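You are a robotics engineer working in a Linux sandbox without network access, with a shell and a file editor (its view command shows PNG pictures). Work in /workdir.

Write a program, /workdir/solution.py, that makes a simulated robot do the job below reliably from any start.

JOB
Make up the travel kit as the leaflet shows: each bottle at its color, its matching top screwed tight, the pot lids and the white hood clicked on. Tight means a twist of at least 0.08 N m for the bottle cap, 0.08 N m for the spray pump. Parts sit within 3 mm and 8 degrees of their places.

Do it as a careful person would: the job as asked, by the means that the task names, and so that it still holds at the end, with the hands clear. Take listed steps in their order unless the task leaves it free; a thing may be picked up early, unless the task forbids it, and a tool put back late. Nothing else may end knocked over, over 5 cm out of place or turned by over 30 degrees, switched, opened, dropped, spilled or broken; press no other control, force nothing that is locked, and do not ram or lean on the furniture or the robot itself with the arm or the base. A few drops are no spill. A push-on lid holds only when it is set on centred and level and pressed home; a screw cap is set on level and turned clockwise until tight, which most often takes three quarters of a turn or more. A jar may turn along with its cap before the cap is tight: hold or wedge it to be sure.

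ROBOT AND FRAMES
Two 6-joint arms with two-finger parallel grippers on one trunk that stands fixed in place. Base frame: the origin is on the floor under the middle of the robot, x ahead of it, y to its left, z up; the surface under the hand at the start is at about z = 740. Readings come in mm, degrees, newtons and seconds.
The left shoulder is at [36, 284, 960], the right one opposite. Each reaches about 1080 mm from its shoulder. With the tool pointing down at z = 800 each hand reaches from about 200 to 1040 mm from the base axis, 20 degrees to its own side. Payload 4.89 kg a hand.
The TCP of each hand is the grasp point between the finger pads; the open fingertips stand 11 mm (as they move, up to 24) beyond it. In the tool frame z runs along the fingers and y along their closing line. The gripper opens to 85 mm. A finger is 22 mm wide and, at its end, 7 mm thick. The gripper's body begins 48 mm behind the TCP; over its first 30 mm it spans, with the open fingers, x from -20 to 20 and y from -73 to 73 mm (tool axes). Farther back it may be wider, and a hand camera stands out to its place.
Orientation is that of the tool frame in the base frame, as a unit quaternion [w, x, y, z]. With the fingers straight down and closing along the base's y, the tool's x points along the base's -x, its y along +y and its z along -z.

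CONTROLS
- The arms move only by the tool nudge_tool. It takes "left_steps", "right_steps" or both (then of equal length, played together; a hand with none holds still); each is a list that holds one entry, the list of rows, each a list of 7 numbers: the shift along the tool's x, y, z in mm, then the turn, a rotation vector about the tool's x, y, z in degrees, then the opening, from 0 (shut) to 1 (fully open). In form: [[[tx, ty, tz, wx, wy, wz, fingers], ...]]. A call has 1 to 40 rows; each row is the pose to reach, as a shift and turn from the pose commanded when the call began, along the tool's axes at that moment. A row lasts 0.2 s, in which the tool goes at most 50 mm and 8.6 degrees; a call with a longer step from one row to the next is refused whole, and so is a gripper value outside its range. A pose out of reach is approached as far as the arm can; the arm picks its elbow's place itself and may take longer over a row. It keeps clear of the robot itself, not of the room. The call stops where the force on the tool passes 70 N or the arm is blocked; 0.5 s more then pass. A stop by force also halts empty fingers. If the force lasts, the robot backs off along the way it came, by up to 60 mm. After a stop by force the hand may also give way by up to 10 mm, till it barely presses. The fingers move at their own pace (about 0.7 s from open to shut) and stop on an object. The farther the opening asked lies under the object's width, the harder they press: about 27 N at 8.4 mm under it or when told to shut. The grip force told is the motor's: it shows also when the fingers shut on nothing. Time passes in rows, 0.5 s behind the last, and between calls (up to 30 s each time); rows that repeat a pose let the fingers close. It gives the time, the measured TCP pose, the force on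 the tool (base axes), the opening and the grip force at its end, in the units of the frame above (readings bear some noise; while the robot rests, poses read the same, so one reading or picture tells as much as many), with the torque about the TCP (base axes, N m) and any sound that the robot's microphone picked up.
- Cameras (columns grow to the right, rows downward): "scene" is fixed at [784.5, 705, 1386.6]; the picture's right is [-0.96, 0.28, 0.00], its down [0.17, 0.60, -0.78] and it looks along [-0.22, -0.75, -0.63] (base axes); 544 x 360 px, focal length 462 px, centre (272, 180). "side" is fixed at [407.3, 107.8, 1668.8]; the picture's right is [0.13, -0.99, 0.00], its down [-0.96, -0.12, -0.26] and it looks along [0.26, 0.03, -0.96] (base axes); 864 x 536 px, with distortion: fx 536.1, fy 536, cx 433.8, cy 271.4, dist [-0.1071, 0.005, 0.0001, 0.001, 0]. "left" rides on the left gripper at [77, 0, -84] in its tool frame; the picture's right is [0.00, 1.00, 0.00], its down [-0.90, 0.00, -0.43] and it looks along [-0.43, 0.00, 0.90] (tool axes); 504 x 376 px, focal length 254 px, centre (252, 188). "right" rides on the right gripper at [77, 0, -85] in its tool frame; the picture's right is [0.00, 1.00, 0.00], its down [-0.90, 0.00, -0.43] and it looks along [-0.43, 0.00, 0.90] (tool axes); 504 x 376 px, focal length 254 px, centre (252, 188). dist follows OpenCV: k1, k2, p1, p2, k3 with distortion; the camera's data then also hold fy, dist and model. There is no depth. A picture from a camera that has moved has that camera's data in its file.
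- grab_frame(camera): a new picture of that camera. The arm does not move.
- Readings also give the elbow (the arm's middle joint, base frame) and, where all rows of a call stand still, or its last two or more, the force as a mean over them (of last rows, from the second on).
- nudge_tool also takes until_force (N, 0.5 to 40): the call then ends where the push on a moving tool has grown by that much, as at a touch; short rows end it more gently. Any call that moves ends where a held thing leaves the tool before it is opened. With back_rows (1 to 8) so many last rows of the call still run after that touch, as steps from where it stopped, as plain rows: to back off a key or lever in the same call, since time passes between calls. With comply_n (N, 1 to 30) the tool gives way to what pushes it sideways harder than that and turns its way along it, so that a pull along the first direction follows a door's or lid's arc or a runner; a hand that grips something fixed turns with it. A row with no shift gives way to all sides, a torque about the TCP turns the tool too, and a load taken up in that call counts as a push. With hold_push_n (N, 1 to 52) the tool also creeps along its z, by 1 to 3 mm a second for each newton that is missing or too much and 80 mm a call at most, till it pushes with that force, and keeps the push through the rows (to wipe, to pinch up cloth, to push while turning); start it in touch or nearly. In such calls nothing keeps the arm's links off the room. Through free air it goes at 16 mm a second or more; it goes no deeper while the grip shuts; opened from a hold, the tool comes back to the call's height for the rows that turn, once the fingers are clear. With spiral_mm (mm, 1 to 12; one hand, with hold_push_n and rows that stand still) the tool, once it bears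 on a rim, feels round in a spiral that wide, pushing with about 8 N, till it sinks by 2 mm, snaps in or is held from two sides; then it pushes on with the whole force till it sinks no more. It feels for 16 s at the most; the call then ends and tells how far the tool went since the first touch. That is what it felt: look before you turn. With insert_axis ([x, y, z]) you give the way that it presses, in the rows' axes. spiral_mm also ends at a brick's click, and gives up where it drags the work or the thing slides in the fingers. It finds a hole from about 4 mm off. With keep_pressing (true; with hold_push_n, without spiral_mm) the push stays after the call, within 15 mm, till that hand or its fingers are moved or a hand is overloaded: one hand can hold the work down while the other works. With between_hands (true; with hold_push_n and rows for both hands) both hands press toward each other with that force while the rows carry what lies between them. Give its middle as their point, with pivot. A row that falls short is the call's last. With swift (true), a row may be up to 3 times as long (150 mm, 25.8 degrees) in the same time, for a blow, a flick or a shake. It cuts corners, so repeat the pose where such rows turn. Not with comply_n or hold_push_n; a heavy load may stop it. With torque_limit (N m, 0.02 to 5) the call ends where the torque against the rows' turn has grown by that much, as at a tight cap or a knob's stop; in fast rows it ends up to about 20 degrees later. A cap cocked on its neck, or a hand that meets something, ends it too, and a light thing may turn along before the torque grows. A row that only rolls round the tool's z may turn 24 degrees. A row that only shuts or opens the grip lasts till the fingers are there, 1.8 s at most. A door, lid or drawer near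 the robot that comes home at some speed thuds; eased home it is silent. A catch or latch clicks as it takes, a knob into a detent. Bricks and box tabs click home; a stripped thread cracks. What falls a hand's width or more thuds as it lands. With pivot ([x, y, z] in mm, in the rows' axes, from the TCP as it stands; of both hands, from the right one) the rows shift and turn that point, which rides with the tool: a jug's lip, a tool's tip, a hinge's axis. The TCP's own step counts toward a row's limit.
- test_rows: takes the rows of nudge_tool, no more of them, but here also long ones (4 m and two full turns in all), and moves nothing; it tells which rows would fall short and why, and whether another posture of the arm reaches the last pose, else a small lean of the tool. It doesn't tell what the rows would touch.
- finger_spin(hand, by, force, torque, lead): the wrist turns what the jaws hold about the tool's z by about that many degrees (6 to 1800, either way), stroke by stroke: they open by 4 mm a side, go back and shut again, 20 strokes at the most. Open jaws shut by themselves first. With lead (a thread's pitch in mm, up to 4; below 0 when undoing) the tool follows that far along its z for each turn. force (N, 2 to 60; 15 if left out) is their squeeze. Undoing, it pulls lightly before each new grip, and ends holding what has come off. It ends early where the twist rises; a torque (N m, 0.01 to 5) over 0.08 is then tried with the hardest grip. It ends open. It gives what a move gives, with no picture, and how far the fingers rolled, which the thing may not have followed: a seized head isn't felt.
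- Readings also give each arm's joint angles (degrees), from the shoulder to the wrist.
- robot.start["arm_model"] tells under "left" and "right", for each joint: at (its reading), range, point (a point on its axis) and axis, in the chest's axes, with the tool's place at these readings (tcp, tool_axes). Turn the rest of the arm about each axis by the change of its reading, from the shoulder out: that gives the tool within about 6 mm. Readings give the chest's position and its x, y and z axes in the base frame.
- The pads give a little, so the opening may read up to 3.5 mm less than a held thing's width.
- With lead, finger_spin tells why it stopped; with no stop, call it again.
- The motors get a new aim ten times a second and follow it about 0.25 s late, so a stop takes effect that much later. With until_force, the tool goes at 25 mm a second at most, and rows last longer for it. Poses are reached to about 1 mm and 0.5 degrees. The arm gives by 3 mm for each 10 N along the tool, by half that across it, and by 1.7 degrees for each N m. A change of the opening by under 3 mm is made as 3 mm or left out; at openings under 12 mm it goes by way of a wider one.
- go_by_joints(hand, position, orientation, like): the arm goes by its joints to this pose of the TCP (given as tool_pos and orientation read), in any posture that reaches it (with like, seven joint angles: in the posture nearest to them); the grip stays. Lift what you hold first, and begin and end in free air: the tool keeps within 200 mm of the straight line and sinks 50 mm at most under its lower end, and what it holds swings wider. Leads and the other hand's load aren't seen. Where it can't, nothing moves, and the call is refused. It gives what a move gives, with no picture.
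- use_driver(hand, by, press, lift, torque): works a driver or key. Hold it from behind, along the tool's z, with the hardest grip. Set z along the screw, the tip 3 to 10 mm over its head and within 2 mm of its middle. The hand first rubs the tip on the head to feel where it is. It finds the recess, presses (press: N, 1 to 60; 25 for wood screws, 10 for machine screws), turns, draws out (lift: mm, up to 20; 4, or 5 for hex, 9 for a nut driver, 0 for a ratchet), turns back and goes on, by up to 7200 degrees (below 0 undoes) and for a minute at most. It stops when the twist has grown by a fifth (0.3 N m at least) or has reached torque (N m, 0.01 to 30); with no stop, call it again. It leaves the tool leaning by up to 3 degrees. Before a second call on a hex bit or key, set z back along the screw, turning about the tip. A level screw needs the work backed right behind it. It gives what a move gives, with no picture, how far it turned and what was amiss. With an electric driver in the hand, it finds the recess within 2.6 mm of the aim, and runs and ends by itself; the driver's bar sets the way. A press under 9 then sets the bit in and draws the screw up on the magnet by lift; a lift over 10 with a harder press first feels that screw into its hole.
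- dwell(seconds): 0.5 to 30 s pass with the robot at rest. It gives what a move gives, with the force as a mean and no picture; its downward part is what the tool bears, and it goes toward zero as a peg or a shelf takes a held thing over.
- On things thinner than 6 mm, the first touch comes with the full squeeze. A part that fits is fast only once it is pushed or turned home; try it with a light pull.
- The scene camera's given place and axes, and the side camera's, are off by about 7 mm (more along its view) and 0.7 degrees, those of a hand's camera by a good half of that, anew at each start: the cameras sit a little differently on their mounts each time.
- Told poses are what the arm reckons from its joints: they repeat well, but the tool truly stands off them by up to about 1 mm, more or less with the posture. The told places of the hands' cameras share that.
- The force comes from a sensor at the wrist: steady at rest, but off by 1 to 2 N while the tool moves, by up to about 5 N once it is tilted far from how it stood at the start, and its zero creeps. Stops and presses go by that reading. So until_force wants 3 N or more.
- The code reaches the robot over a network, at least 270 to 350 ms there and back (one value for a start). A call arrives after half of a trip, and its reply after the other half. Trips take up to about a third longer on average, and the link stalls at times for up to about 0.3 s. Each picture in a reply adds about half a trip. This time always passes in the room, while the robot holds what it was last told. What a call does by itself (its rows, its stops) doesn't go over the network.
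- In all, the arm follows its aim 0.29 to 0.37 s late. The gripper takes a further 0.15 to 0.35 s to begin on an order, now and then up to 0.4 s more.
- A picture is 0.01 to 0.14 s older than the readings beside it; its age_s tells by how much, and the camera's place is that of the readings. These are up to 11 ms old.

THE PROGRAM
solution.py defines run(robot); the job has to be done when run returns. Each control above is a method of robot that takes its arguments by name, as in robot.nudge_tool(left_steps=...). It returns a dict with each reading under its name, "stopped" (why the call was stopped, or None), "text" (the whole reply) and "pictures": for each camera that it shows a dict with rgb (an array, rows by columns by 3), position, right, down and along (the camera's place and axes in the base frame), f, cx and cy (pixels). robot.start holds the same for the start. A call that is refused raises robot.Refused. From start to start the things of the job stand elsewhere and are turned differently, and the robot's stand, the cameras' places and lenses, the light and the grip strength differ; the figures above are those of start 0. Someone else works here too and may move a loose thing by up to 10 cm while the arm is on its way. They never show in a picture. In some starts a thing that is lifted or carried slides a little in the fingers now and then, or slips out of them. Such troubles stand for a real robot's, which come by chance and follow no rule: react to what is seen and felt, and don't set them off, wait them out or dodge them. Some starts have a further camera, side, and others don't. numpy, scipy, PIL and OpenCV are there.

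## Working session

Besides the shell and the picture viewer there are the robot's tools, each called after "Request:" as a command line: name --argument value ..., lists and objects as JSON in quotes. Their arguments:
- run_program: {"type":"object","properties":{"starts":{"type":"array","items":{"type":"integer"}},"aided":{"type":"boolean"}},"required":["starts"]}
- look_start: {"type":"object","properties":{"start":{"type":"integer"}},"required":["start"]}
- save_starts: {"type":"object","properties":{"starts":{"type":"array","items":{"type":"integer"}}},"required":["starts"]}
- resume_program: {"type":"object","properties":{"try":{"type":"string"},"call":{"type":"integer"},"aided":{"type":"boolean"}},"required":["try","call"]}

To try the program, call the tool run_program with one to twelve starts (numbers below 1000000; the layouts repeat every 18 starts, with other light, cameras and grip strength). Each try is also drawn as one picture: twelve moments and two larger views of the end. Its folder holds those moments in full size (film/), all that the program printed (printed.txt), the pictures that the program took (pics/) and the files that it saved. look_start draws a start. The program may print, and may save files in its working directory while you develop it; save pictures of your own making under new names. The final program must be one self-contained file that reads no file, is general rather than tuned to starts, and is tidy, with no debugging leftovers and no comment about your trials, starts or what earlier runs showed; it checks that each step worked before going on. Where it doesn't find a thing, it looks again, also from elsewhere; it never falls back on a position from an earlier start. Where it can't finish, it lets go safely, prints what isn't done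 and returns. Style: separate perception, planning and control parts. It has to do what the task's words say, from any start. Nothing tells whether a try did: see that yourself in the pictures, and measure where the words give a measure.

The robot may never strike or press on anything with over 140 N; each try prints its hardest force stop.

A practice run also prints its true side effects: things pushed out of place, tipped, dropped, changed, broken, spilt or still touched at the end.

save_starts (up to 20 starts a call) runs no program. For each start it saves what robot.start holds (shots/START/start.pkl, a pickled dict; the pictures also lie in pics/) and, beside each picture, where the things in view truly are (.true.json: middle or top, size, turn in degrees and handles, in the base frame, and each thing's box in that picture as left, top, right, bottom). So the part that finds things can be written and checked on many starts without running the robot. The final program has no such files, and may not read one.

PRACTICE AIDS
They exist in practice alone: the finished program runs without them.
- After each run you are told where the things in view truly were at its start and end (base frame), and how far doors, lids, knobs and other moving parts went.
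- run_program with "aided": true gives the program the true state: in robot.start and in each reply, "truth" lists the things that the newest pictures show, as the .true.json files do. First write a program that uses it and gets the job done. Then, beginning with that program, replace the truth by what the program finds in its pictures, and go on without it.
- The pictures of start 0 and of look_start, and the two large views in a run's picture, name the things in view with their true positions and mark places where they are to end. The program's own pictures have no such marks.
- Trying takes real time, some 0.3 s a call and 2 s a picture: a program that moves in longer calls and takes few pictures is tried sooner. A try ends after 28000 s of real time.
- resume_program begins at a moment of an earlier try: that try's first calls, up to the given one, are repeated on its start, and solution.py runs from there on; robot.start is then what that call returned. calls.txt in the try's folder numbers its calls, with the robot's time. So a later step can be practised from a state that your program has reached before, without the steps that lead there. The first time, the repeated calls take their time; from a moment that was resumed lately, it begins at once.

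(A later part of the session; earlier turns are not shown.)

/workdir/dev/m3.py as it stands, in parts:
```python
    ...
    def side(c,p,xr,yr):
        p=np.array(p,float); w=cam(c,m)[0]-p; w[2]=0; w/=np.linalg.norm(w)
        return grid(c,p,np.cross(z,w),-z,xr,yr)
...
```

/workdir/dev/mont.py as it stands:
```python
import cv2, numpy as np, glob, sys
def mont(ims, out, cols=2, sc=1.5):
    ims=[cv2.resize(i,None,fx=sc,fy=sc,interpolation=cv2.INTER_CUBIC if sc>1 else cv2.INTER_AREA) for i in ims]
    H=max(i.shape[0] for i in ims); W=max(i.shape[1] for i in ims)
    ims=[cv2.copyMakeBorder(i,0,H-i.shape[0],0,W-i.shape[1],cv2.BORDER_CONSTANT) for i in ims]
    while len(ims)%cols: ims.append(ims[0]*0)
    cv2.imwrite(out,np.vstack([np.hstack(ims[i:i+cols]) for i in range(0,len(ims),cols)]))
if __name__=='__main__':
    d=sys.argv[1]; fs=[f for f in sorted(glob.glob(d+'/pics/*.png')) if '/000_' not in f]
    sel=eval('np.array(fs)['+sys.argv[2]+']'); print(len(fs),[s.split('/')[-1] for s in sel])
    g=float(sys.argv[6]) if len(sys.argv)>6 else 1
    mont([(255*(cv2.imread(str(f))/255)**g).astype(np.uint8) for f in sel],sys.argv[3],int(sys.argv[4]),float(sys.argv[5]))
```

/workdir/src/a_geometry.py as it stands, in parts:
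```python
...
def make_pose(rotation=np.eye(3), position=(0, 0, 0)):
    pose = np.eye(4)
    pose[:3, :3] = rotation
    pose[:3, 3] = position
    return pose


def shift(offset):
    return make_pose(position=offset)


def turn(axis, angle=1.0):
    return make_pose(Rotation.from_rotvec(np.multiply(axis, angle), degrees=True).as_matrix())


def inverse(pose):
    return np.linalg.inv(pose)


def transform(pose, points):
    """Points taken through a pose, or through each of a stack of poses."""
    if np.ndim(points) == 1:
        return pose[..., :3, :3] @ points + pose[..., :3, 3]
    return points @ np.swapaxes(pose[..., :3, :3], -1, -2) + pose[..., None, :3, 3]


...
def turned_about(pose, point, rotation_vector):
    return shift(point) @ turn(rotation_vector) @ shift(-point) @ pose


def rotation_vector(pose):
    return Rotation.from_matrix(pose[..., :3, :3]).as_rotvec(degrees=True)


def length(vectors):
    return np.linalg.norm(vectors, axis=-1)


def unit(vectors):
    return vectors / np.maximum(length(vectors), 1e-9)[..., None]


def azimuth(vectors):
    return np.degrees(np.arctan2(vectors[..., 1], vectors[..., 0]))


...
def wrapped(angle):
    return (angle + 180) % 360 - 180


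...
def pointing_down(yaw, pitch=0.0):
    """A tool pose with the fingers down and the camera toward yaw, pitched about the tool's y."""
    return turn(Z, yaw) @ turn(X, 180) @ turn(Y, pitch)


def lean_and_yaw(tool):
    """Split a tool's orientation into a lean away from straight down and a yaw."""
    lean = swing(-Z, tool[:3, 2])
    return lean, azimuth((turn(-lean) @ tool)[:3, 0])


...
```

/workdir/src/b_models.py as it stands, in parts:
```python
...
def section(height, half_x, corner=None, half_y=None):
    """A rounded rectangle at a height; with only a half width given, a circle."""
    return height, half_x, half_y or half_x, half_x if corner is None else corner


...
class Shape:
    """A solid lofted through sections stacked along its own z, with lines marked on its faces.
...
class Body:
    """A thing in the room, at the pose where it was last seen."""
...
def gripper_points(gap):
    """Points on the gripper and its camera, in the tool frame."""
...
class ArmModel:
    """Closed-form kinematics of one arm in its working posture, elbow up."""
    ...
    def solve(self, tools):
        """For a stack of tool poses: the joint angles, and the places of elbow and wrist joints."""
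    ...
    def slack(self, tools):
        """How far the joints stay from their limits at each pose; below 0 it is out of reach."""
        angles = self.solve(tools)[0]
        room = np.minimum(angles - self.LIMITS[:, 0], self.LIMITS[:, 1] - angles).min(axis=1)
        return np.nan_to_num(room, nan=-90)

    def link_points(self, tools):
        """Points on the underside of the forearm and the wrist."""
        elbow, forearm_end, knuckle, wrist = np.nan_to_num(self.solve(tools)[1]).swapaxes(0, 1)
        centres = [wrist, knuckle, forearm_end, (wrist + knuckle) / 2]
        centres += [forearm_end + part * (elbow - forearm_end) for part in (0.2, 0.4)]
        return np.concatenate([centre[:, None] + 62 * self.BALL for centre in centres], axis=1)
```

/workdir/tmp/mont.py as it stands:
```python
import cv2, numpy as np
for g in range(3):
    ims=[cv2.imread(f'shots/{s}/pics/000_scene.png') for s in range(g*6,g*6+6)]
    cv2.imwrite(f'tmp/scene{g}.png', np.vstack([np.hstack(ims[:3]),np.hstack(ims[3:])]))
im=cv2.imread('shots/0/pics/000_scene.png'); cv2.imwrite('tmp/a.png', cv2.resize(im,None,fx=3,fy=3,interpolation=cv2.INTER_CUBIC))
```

View /workdir/tmp/a.png

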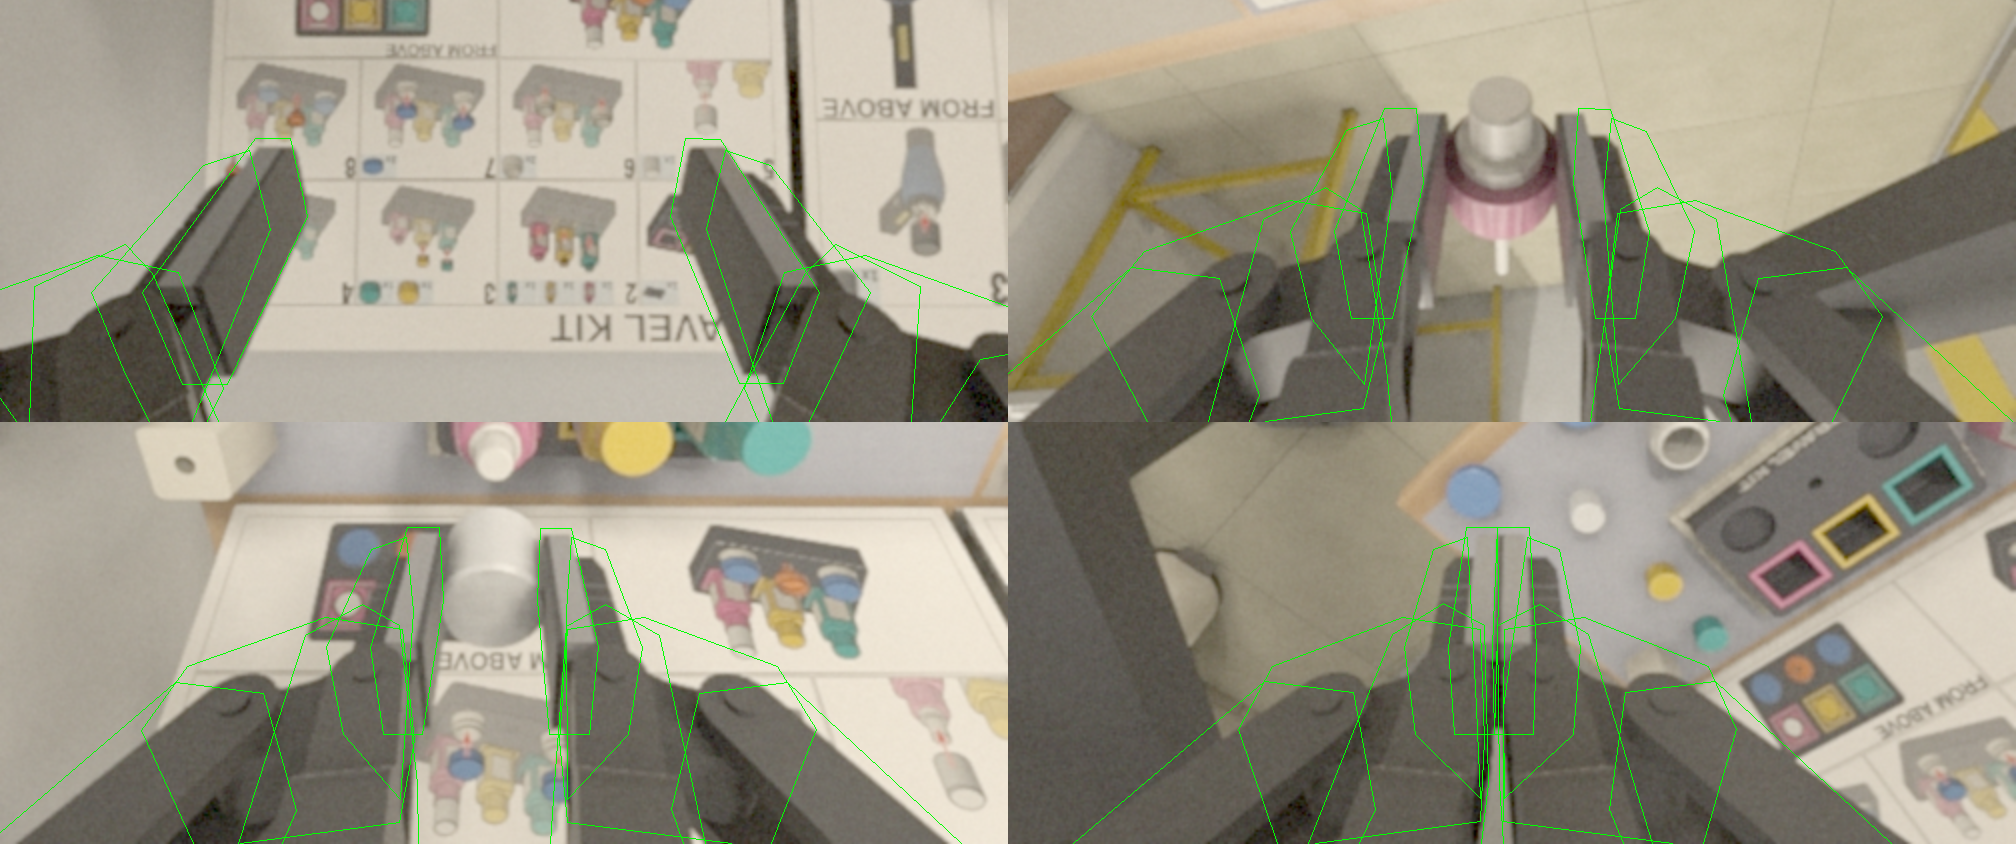

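```bash
cd /workdir && cat > src/d_planning.py <<'E'

# ======================================================================================
# Planning
# ======================================================================================

TALLEST_PART = 95.0


class Setback(Exception):
    """An attempt did not work out; the message says what was seen or felt."""


class Relief:
    """The heights of what stands on the table, widened by several margins.

    It is drawn in the caddy's frame. The leaflets lean back behind the caddy, and the next work
    place begins beyond the scrap tray; both are kept clear of as a whole.
    """

    MARGINS = (1.5, 4, 8, 16)
    ORIGIN, SIZE = np.array([-520, -420]), (1000, 900)
    LEAFLET_FOOT, LEAFLET_SLOPE, LEAFLET_TOP, WALL = 88, 1.9, 270, 330
    NEIGHBOUR, NEIGHBOUR_TOP = -375, 190
    FENCE = Shape([section(0, 93, 1, 65), section(11, 93, 1, 65)], "white")

    def __init__(self, frame, bodies=(), floor=0.0):
        self.to_map = inverse(frame)
        self.floor = floor
        x, y = np.arange(self.SIZE[0]) + self.ORIGIN[0], np.arange(self.SIZE[1]) + self.ORIGIN[1]
        self.layers = []
        for margin in self.MARGINS:
            behind = np.clip((y + margin - self.LEAFLET_FOOT) * self.LEAFLET_SLOPE, 1,
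                             self.LEAFLET_TOP + margin) + 1000 * (y > self.WALL)
            beside = self.NEIGHBOUR_TOP * (x < self.NEIGHBOUR + margin)
            self.layers.append(np.maximum.outer(beside, behind).astype(np.float32))
        for body in [Body(self.FENCE, frame), *bodies]:
            self._draw(body)

    def _cells(self, points):
        cells = np.rint(points[..., :2] - self.ORIGIN).astype(int)
        return np.clip(cells, 0, np.subtract(self.SIZE, 1))

    def _draw(self, body):
        points = transform(self.to_map @ body.pose, body.shape.dense_skin)
        cells = self._cells(points)
        low = np.maximum(cells.min(0) - 18, 0)
        high = np.minimum(cells.max(0) + 19, self.SIZE)
        patch = np.full(high - low, -99, np.float32)
        np.maximum.at(patch, tuple((cells - low).T), points[:, 2])
        for margin, layer in zip(self.MARGINS, self.layers):
            disc = cv2.getStructuringElement(cv2.MORPH_ELLIPSE, (2 * int(margin + 0.5) + 1,) * 2)
            window = layer[low[0]:high[0], low[1]:high[1]]
            np.maximum(window, cv2.dilate(patch, disc) + 0.6 * margin, out=window)

    def overlap(self, points, level=-1):
        """How far each set of points would have to rise to be clear by that level's margin."""
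        points = transform(self.to_map, points)
        cells = self._cells(points)
        ground = np.maximum(self.layers[level][cells[..., 0], cells[..., 1]], self.floor)
        return (ground - points[..., 2]).max(axis=-1)


def rise_needed(model, relief, tools, carried):
    """How far each tool pose must rise for the hand, its load and the arm to pass freely."""
    return np.maximum(relief.overlap(transform(tools, carried)),
                      relief.overlap(model.link_points(tools)) + 15)


def sweep(start, goal, long_way):
    """Tool poses from start to goal, with the yaw turned the short or the long way round."""
    (lean_a, yaw_a), (lean_b, yaw_b) = lean_and_yaw(start), lean_and_yaw(goal)
    spin = wrapped(yaw_b - yaw_a)
    spin -= long_way * np.copysign(360, spin)
    way = goal[:3, 3] - start[:3, 3]
    count = int(max(length(way) / 28, np.hypot(spin, length(lean_b - lean_a)) / 7.5)) + 1
    return np.array([shift(start[:3, 3] + t * way) @ turn(lean_a + t * (lean_b - lean_a))
                     @ pointing_down(yaw_a + t * spin) for t in np.linspace(0, 1, count + 1)])


def plan_route(model, relief, start, goal, carried):
    """Poses that lead up from start, over everything in between, and to goal or above it."""
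    halfway = shift(model.base + (480, 0, 60)) @ pointing_down(180)
    for stops in ([start, goal], [start, halfway, goal]):
        for ways in itertools.product((False, True), repeat=len(stops) - 1):
            tools = np.concatenate([sweep(*leg) for leg in zip(stops, stops[1:], ways)])
            heights = tools[:, 2, 3] + rise_needed(model, relief, tools, carried)
            heights = np.maximum(heights, min(start[2, 3], goal[2, 3]))
            padded = np.pad(heights, 1, mode="edge")
            heights = np.max([padded[:-2], heights, padded[2:]], axis=0)
            heights[[0, -1]] = np.maximum(heights[[0, -1]], tools[[0, -1], 2, 3])
            hump = np.minimum(np.maximum.accumulate(heights),
                              np.maximum.accumulate(heights[::-1])[::-1])
            tools[:, 2, 3] = np.maximum(hump, tools[:, 2, 3])
            rolls = model.solve(tools)[0][:, -1]
            least = min(model.slack(start[None])[0], 0) - 5
            if model.slack(tools).min() > least and np.abs(np.diff(rolls)).max() < 60:
                return [tools[0], *tools]
    raise Setback("there is no clear way for the arm")


def plan_view(model, relief, target, distance, yaw, pitch, gap=FULL_GAP):
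    """The reachable pose nearest to the wanted one that has target in the hand camera's view.

    Gives how much it differs from the wish, and the pose.
    """
    aim = transform(CAMERA_ON_TOOL, unit(np.array([0, -0.16, 1])) * distance)
    options = list(itertools.product(range(-165, 181, 15), (-35, -22, -10, 0, 12, 25, 38)))
    tools = np.array([shift(target) @ pointing_down(yaw + a, b) @ shift(-aim) for a, b in options])
    rises = np.maximum(rise_needed(model, relief, tools, gripper_points(gap)), 0)
    tools[:, 2, 3] += rises
    costs = np.array([abs(a) / 30 + abs(b - pitch) / 15 for a, b in options]) + rises / 20
    costs[model.slack(tools) < 4] = np.inf
    return costs.min(), tools[costs.argmin()]


def plan_parking(model, relief):
    """A pose beside the robot where the hand is out of the other arm's way and view."""
    tools = np.array([shift(model.base + (ahead, 0, 190)) @ pointing_down(180)
                      for ahead in (290, 250, 330)])
    return tools[np.argmin(rise_needed(model, relief, tools, gripper_points(FULL_GAP)) > 0)]

E
cat > src/e_control.py <<'E'

# ======================================================================================
# Control
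# ======================================================================================


class Hand:
    """One arm with its gripper and camera."""

    def __init__(self, robot, side):
        self.robot, self.side = robot, side
        self.model = ArmModel(side, robot.start)
        self.mount = Mount()
        self.sounds = []
        self.holding = False
        self._read(robot.start)
        self.opening = min(self.gap, FULL_GAP)
        self._forget_aim()

    def _read(self, reply):
        w, x, y, z = reply[f"{self.side}_orientation"]
        self.pose = make_pose(Rotation.from_quat([x, y, z, w]).as_matrix(),
                              reply[f"{self.side}_tool_pos"])
        self.gap = reply[f"{self.side}_finger_gap"]
        self.squeeze = reply[f"{self.side}_gripper_force"]
        self.force = np.array(reply[f"{self.side}_wrist_force"])
        self.sounds += [line for line in reply["text"].splitlines() if line.startswith("heard")]

    def _forget_aim(self):
        self.aim, self.arrivals = self.pose.copy(), 0

    def _refine_aim(self):
        """Rows count from the commanded pose, which the arrivals in free air tell on average."""
        miss = self.pose[:3, 3] - self.aim[:3, 3]
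        twist = rotation_vector(self.pose @ inverse(self.aim))
        self.arrivals = 1 if length(miss) > 2.2 or length(twist) > 1.5 else self.arrivals + 1
        share = 1 / min(self.arrivals, 8)
        self.aim = shift(share * miss) @ turned_about(self.aim, self.aim[:3, 3], share * twist)

    def _send(self, poses, **options):
        rows = []
        for pose in poses:
            step = inverse(self.aim) @ pose
            rows.append([*step[:3, 3].tolist(), *rotation_vector(step).tolist(),
                         float(self.opening / FULL_GAP)])
        reply = self.robot.nudge_tool(**{f"{self.side}_steps": [rows]}, **options)
        self._read(reply)
        self.aim = poses[-1].copy()
        stop = reply["stopped"] or ""
        if stop and "as much as was asked" not in stop:
            self._forget_aim()
            raise Setback(stop.split(";")[0])
        return bool(stop)

    def _divide(self, poses, step):
        rows, last = [], self.aim
        for pose in poses:
            way, twist = pose[:3, 3] - last[:3, 3], rotation_vector(pose @ inverse(last))
            count = int(max(length(way) / step, length(twist) / 8.2)) + 1
            rows += [shift(t * way) @ turned_about(last, last[:3, 3], t * twist)
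                     for t in np.arange(1, count + 1) / count]
            last = pose
        return rows

    def move(self, *poses, step=32):
        """Go through free air along these poses."""
        rows = self._divide([*poses, poses[-1]], step)
        for first in range(0, len(rows), 21):
            self._send(rows[first:first + 21])
        self._refine_aim()

    def travel(self, relief, goal, load=()):
        """Go to goal, or as close above it as is free, with load as points in the tool frame."""
        carried = np.vstack([gripper_points(round(self.gap)), *load])
        route = plan_route(self.model, relief, self.aim, goal, carried)
        self.move(*route)
        if length(self.pose[:3, 3] - route[-1][:3, 3]) > 6:
            self.move(route[-1])
        if length(self.pose[:3, 3] - route[-1][:3, 3]) > 6:
            raise Setback("the arm fell short of its goal")

    def feel(self, goal, force, step):
        """Go straight toward goal until something pushes back; tells whether something did."""
        direction = unit(goal[:3, 3] - self.aim[:3, 3])
        rows = self._divide([goal], step)
        for first in range(0, len(rows), 40):
            if self._send(rows[first:first + 40], until_force=force):
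                short = (self.pose[:3, 3] - self.aim[:3, 3]) @ direction
                self.aim = shift(short * direction) @ self.aim
                return True
        return False

    def set_opening(self, opening):
        self.opening = opening
        self._send([self.aim])

    def look(self):
        picture = self.robot.grab_frame(camera=self.side)["pictures"][self.side]
        return View(picture, self.mount, self.pose, self.gap)

E
cat > dev/build.py <<'E'
import sys,glob
src=''.join(open(f).read() for f in sorted(glob.glob('/workdir/src/*.py')))
extra=''.join(open(f).read() for f in sys.argv[1:])
open('/workdir/solution.py','w').write(src.rstrip('\n')+'\n'+extra)
E
cat > dev/rec1.py <<'E'

import pickle
class Mount: pass
def View(picture,mount,pose,gap): return dict(picture=picture,tool=pose,gap=gap)
def run(robot):
    T=robot.start['truth']; c=[t for t in T if t['name']=='kit caddy'][0]
    frame=shift((*c['centre'][:2],740))@turn(Z,c['yaw'])
    truth=[]
    grab=robot.grab_frame
    class P:
        def __getattr__(s,k): return getattr(robot,k)
        def grab_frame(s,camera):
            o=grab(camera=camera); truth.append(o['truth']); return o
    hands=[Hand(P(),s) for s in ('left','right')]
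    rel=Relief(frame,floor=TALLEST_PART+10); front=azimuth(-frame[:3,1]); out=[]
    hands[0].travel(rel,plan_parking(hands[0].model,rel))
    for h in hands[::-1]:
        for yaw,pitch,d in ((0,25,230),(0,-22,220),(90,12,220),(-90,12,220),(0,0,200)):
            cost,tool=plan_view(h.model,rel,transform(frame,np.array([0,15,28.])),d,front+yaw,pitch)
            print(h.side[0],round(cost,1),end=' ')
            if cost<99:
                h.travel(rel,tool); out.append(dict(h.look(),side=h.side,tag='cal',truth=truth[-1]))
        for x,y in ((130,-20),(130,-160),(-40,-160),(-210,-160),(-210,-20)):
            cost,tool=plan_view(h.model,rel,transform(frame,np.array([x,y,15.])),270,front,12)
            print('s',round(cost,1),end=' ')
            if cost<99 and (h.side=='left' or x>0):
                h.travel(rel,tool); out.append(dict(h.look(),side=h.side,tag='survey',truth=truth[-1]))
        print()
        h.travel(rel,plan_parking(h.model,rel))
    pickle.dump(dict(views=out,start=robot.start),open('data.pkl','wb'))
E
python3 dev/build.py dev/rec1.py
```

```text
(no output)
```

Request:
run_program --starts '[18,19]' --aided true

```text
start 18: the program ran to its end; ended at 92 s after 41 calls; force stops 0; side effects: none; picture: runs/010_start18/film.png
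truly, at the start (base frame, mm): square shampoo bottle middle [862.0, 121.0, 779.0], turned 35.0 degrees; square lotion bottle middle [717.0, 163.0, 779.0], turned -59.0 degrees; square spray bottle middle [789.0, 64.0, 779.0], turned -79.0 degrees; little pot middle [773.0, 253.0, 753.0], turned -65.0 degrees; little pot middle [567.0, 43.0, 753.0], turned -25.0 degrees; little funnel middle [544.0, 120.0, 762.0], turned -131.0 degrees; bottle cap middle [622.0, -139.0, 748.0], turned -104.0 degrees; bottle cap middle [575.0, -83.0, 748.0], turned -58.0 degrees; spray pump middle [619.0, 137.0, 753.0], turned -151.0 degrees; pump hood middle [508.0, -16.0, 752.0], turned -100.0 degrees; pot lid middle [499.0, 70.0, 746.0], turned 73.0 degrees; pot lid middle [425.0, -3.0, 746.0], turned 73.0 degrees; travel kit leaflet middle [823.0, -145.0, 873.0], turned -135.0 degrees; kit caddy middle [684.0, -6.0, 754.0], turned -135.0 degrees
truly, at the end (base frame, mm): square shampoo bottle middle [862.0, 121.0, 779.0], turned 35.0 degrees; square lotion bottle middle [717.0, 163.0, 779.0], turned -59.0 degrees; square spray bottle middle [789.0, 64.0, 779.0], turned -79.0 degrees; little pot middle [773.0, 253.0, 753.0], turned -65.0 degrees; little pot middle [567.0, 43.0, 753.0], turned -25.0 degrees; little funnel middle [544.0, 120.0, 762.0], turned -131.0 degrees; bottle cap middle [622.0, -139.0, 748.0], turned -104.0 degrees; bottle cap middle [575.0, -83.0, 748.0], turned -58.0 degrees; spray pump middle [619.0, 137.0, 753.0], turned -151.0 degrees; pump hood middle [508.0, -16.0, 752.0], turned -100.0 degrees; pot lid middle [499.0, 70.0, 746.0], turned 73.0 degrees; pot lid middle [425.0, -3.0, 746.0], turned 73.0 degrees
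r 0.0 r 0.0 r 0.0 r 0.0 r 0.0 s 0.0 s 0.0 s 0.0 s 1.5 s 2.0 
l 0.9 l 0.0 l 0.0 l 0.0 l 0.0 s 0.0 s 0.0 s 0.0 s 0.0 s 0.0

start 19: the program ran to its end; ended at 92 s after 41 calls; force stops 0; side effects: none; picture: runs/010_start19/film.png
truly, at the start (base frame, mm): square shampoo bottle middle [918.0, 63.0, 779.0], turned -129.0 degrees; square lotion bottle middle [757.0, 114.0, 779.0], turned 53.0 degrees; square spray bottle middle [819.0, 42.0, 779.0], turned 82.0 degrees; little pot middle [709.0, 213.0, 753.0], turned -104.0 degrees; little pot middle [647.0, 133.0, 753.0], turned -57.0 degrees; little funnel middle [793.0, 168.0, 762.0], turned 160.0 degrees; bottle cap middle [534.0, -126.0, 748.0], turned -167.0 degrees; bottle cap middle [698.0, 86.0, 748.0], turned 137.0 degrees; spray pump middle [512.0, -67.0, 753.0], turned -40.0 degrees; pump hood middle [582.0, -82.0, 752.0], turned 148.0 degrees; pot lid middle [602.0, 25.0, 746.0], turned -146.0 degrees; pot lid middle [508.0, 17.0, 746.0], turned 84.0 degrees; travel kit leaflet middle [858.0, -181.0, 873.0], turned -135.0 degrees; kit caddy middle [719.0, -42.0, 754.0], turned -135.0 degrees
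truly, at the end (base frame, mm): square shampoo bottle middle [918.0, 63.0, 779.0], turned -129.0 degrees; square lotion bottle middle [757.0, 114.0, 779.0], turned 53.0 degrees; square spray bottle middle [819.0, 42.0, 779.0], turned 82.0 degrees; little pot middle [709.0, 213.0, 753.0], turned -104.0 degrees; little pot middle [647.0, 133.0, 753.0], turned -57.0 degrees; little funnel middle [793.0, 168.0, 762.0], turned 160.0 degrees; bottle cap middle [534.0, -126.0, 748.0], turned -167.0 degrees; bottle cap middle [698.0, 86.0, 748.0], turned 137.0 degrees; spray pump middle [512.0, -67.0, 753.0], turned -40.0 degrees; pump hood middle [582.0, -82.0, 752.0], turned 148.0 degrees; pot lid middle [602.0, 25.0, 746.0], turned -146.0 degrees; pot lid middle [508.0, 17.0, 746.0], turned 84.0 degrees
r 0.0 r 0.0 r 0.0 r 0.0 r 0.0 s 0.0 s 0.0 s 0.0 s 1.5 s 2.4 
l 1.7 l 0.0 l 0.0 l 0.0 l 0.0 s 0.0 s 0.0 s 0.0 s 0.0 s 0.8
```

```bash
cd /workdir && python3 dev/mont.py runs/010_start19 '0:18' tmp/a.png 5 0.8
```

```text
17 ['004_right.png', '006_right.png', '009_right.png', '013_right.png', '016_right.png', '018_right.png', '021_right.png', '027_left.png', '029_left.png', '032_left.png', '036_left.png', '039_left.png', '041_left.png', '044_left.png', '046_left.png', '049_left.png', '051_left.png']
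```

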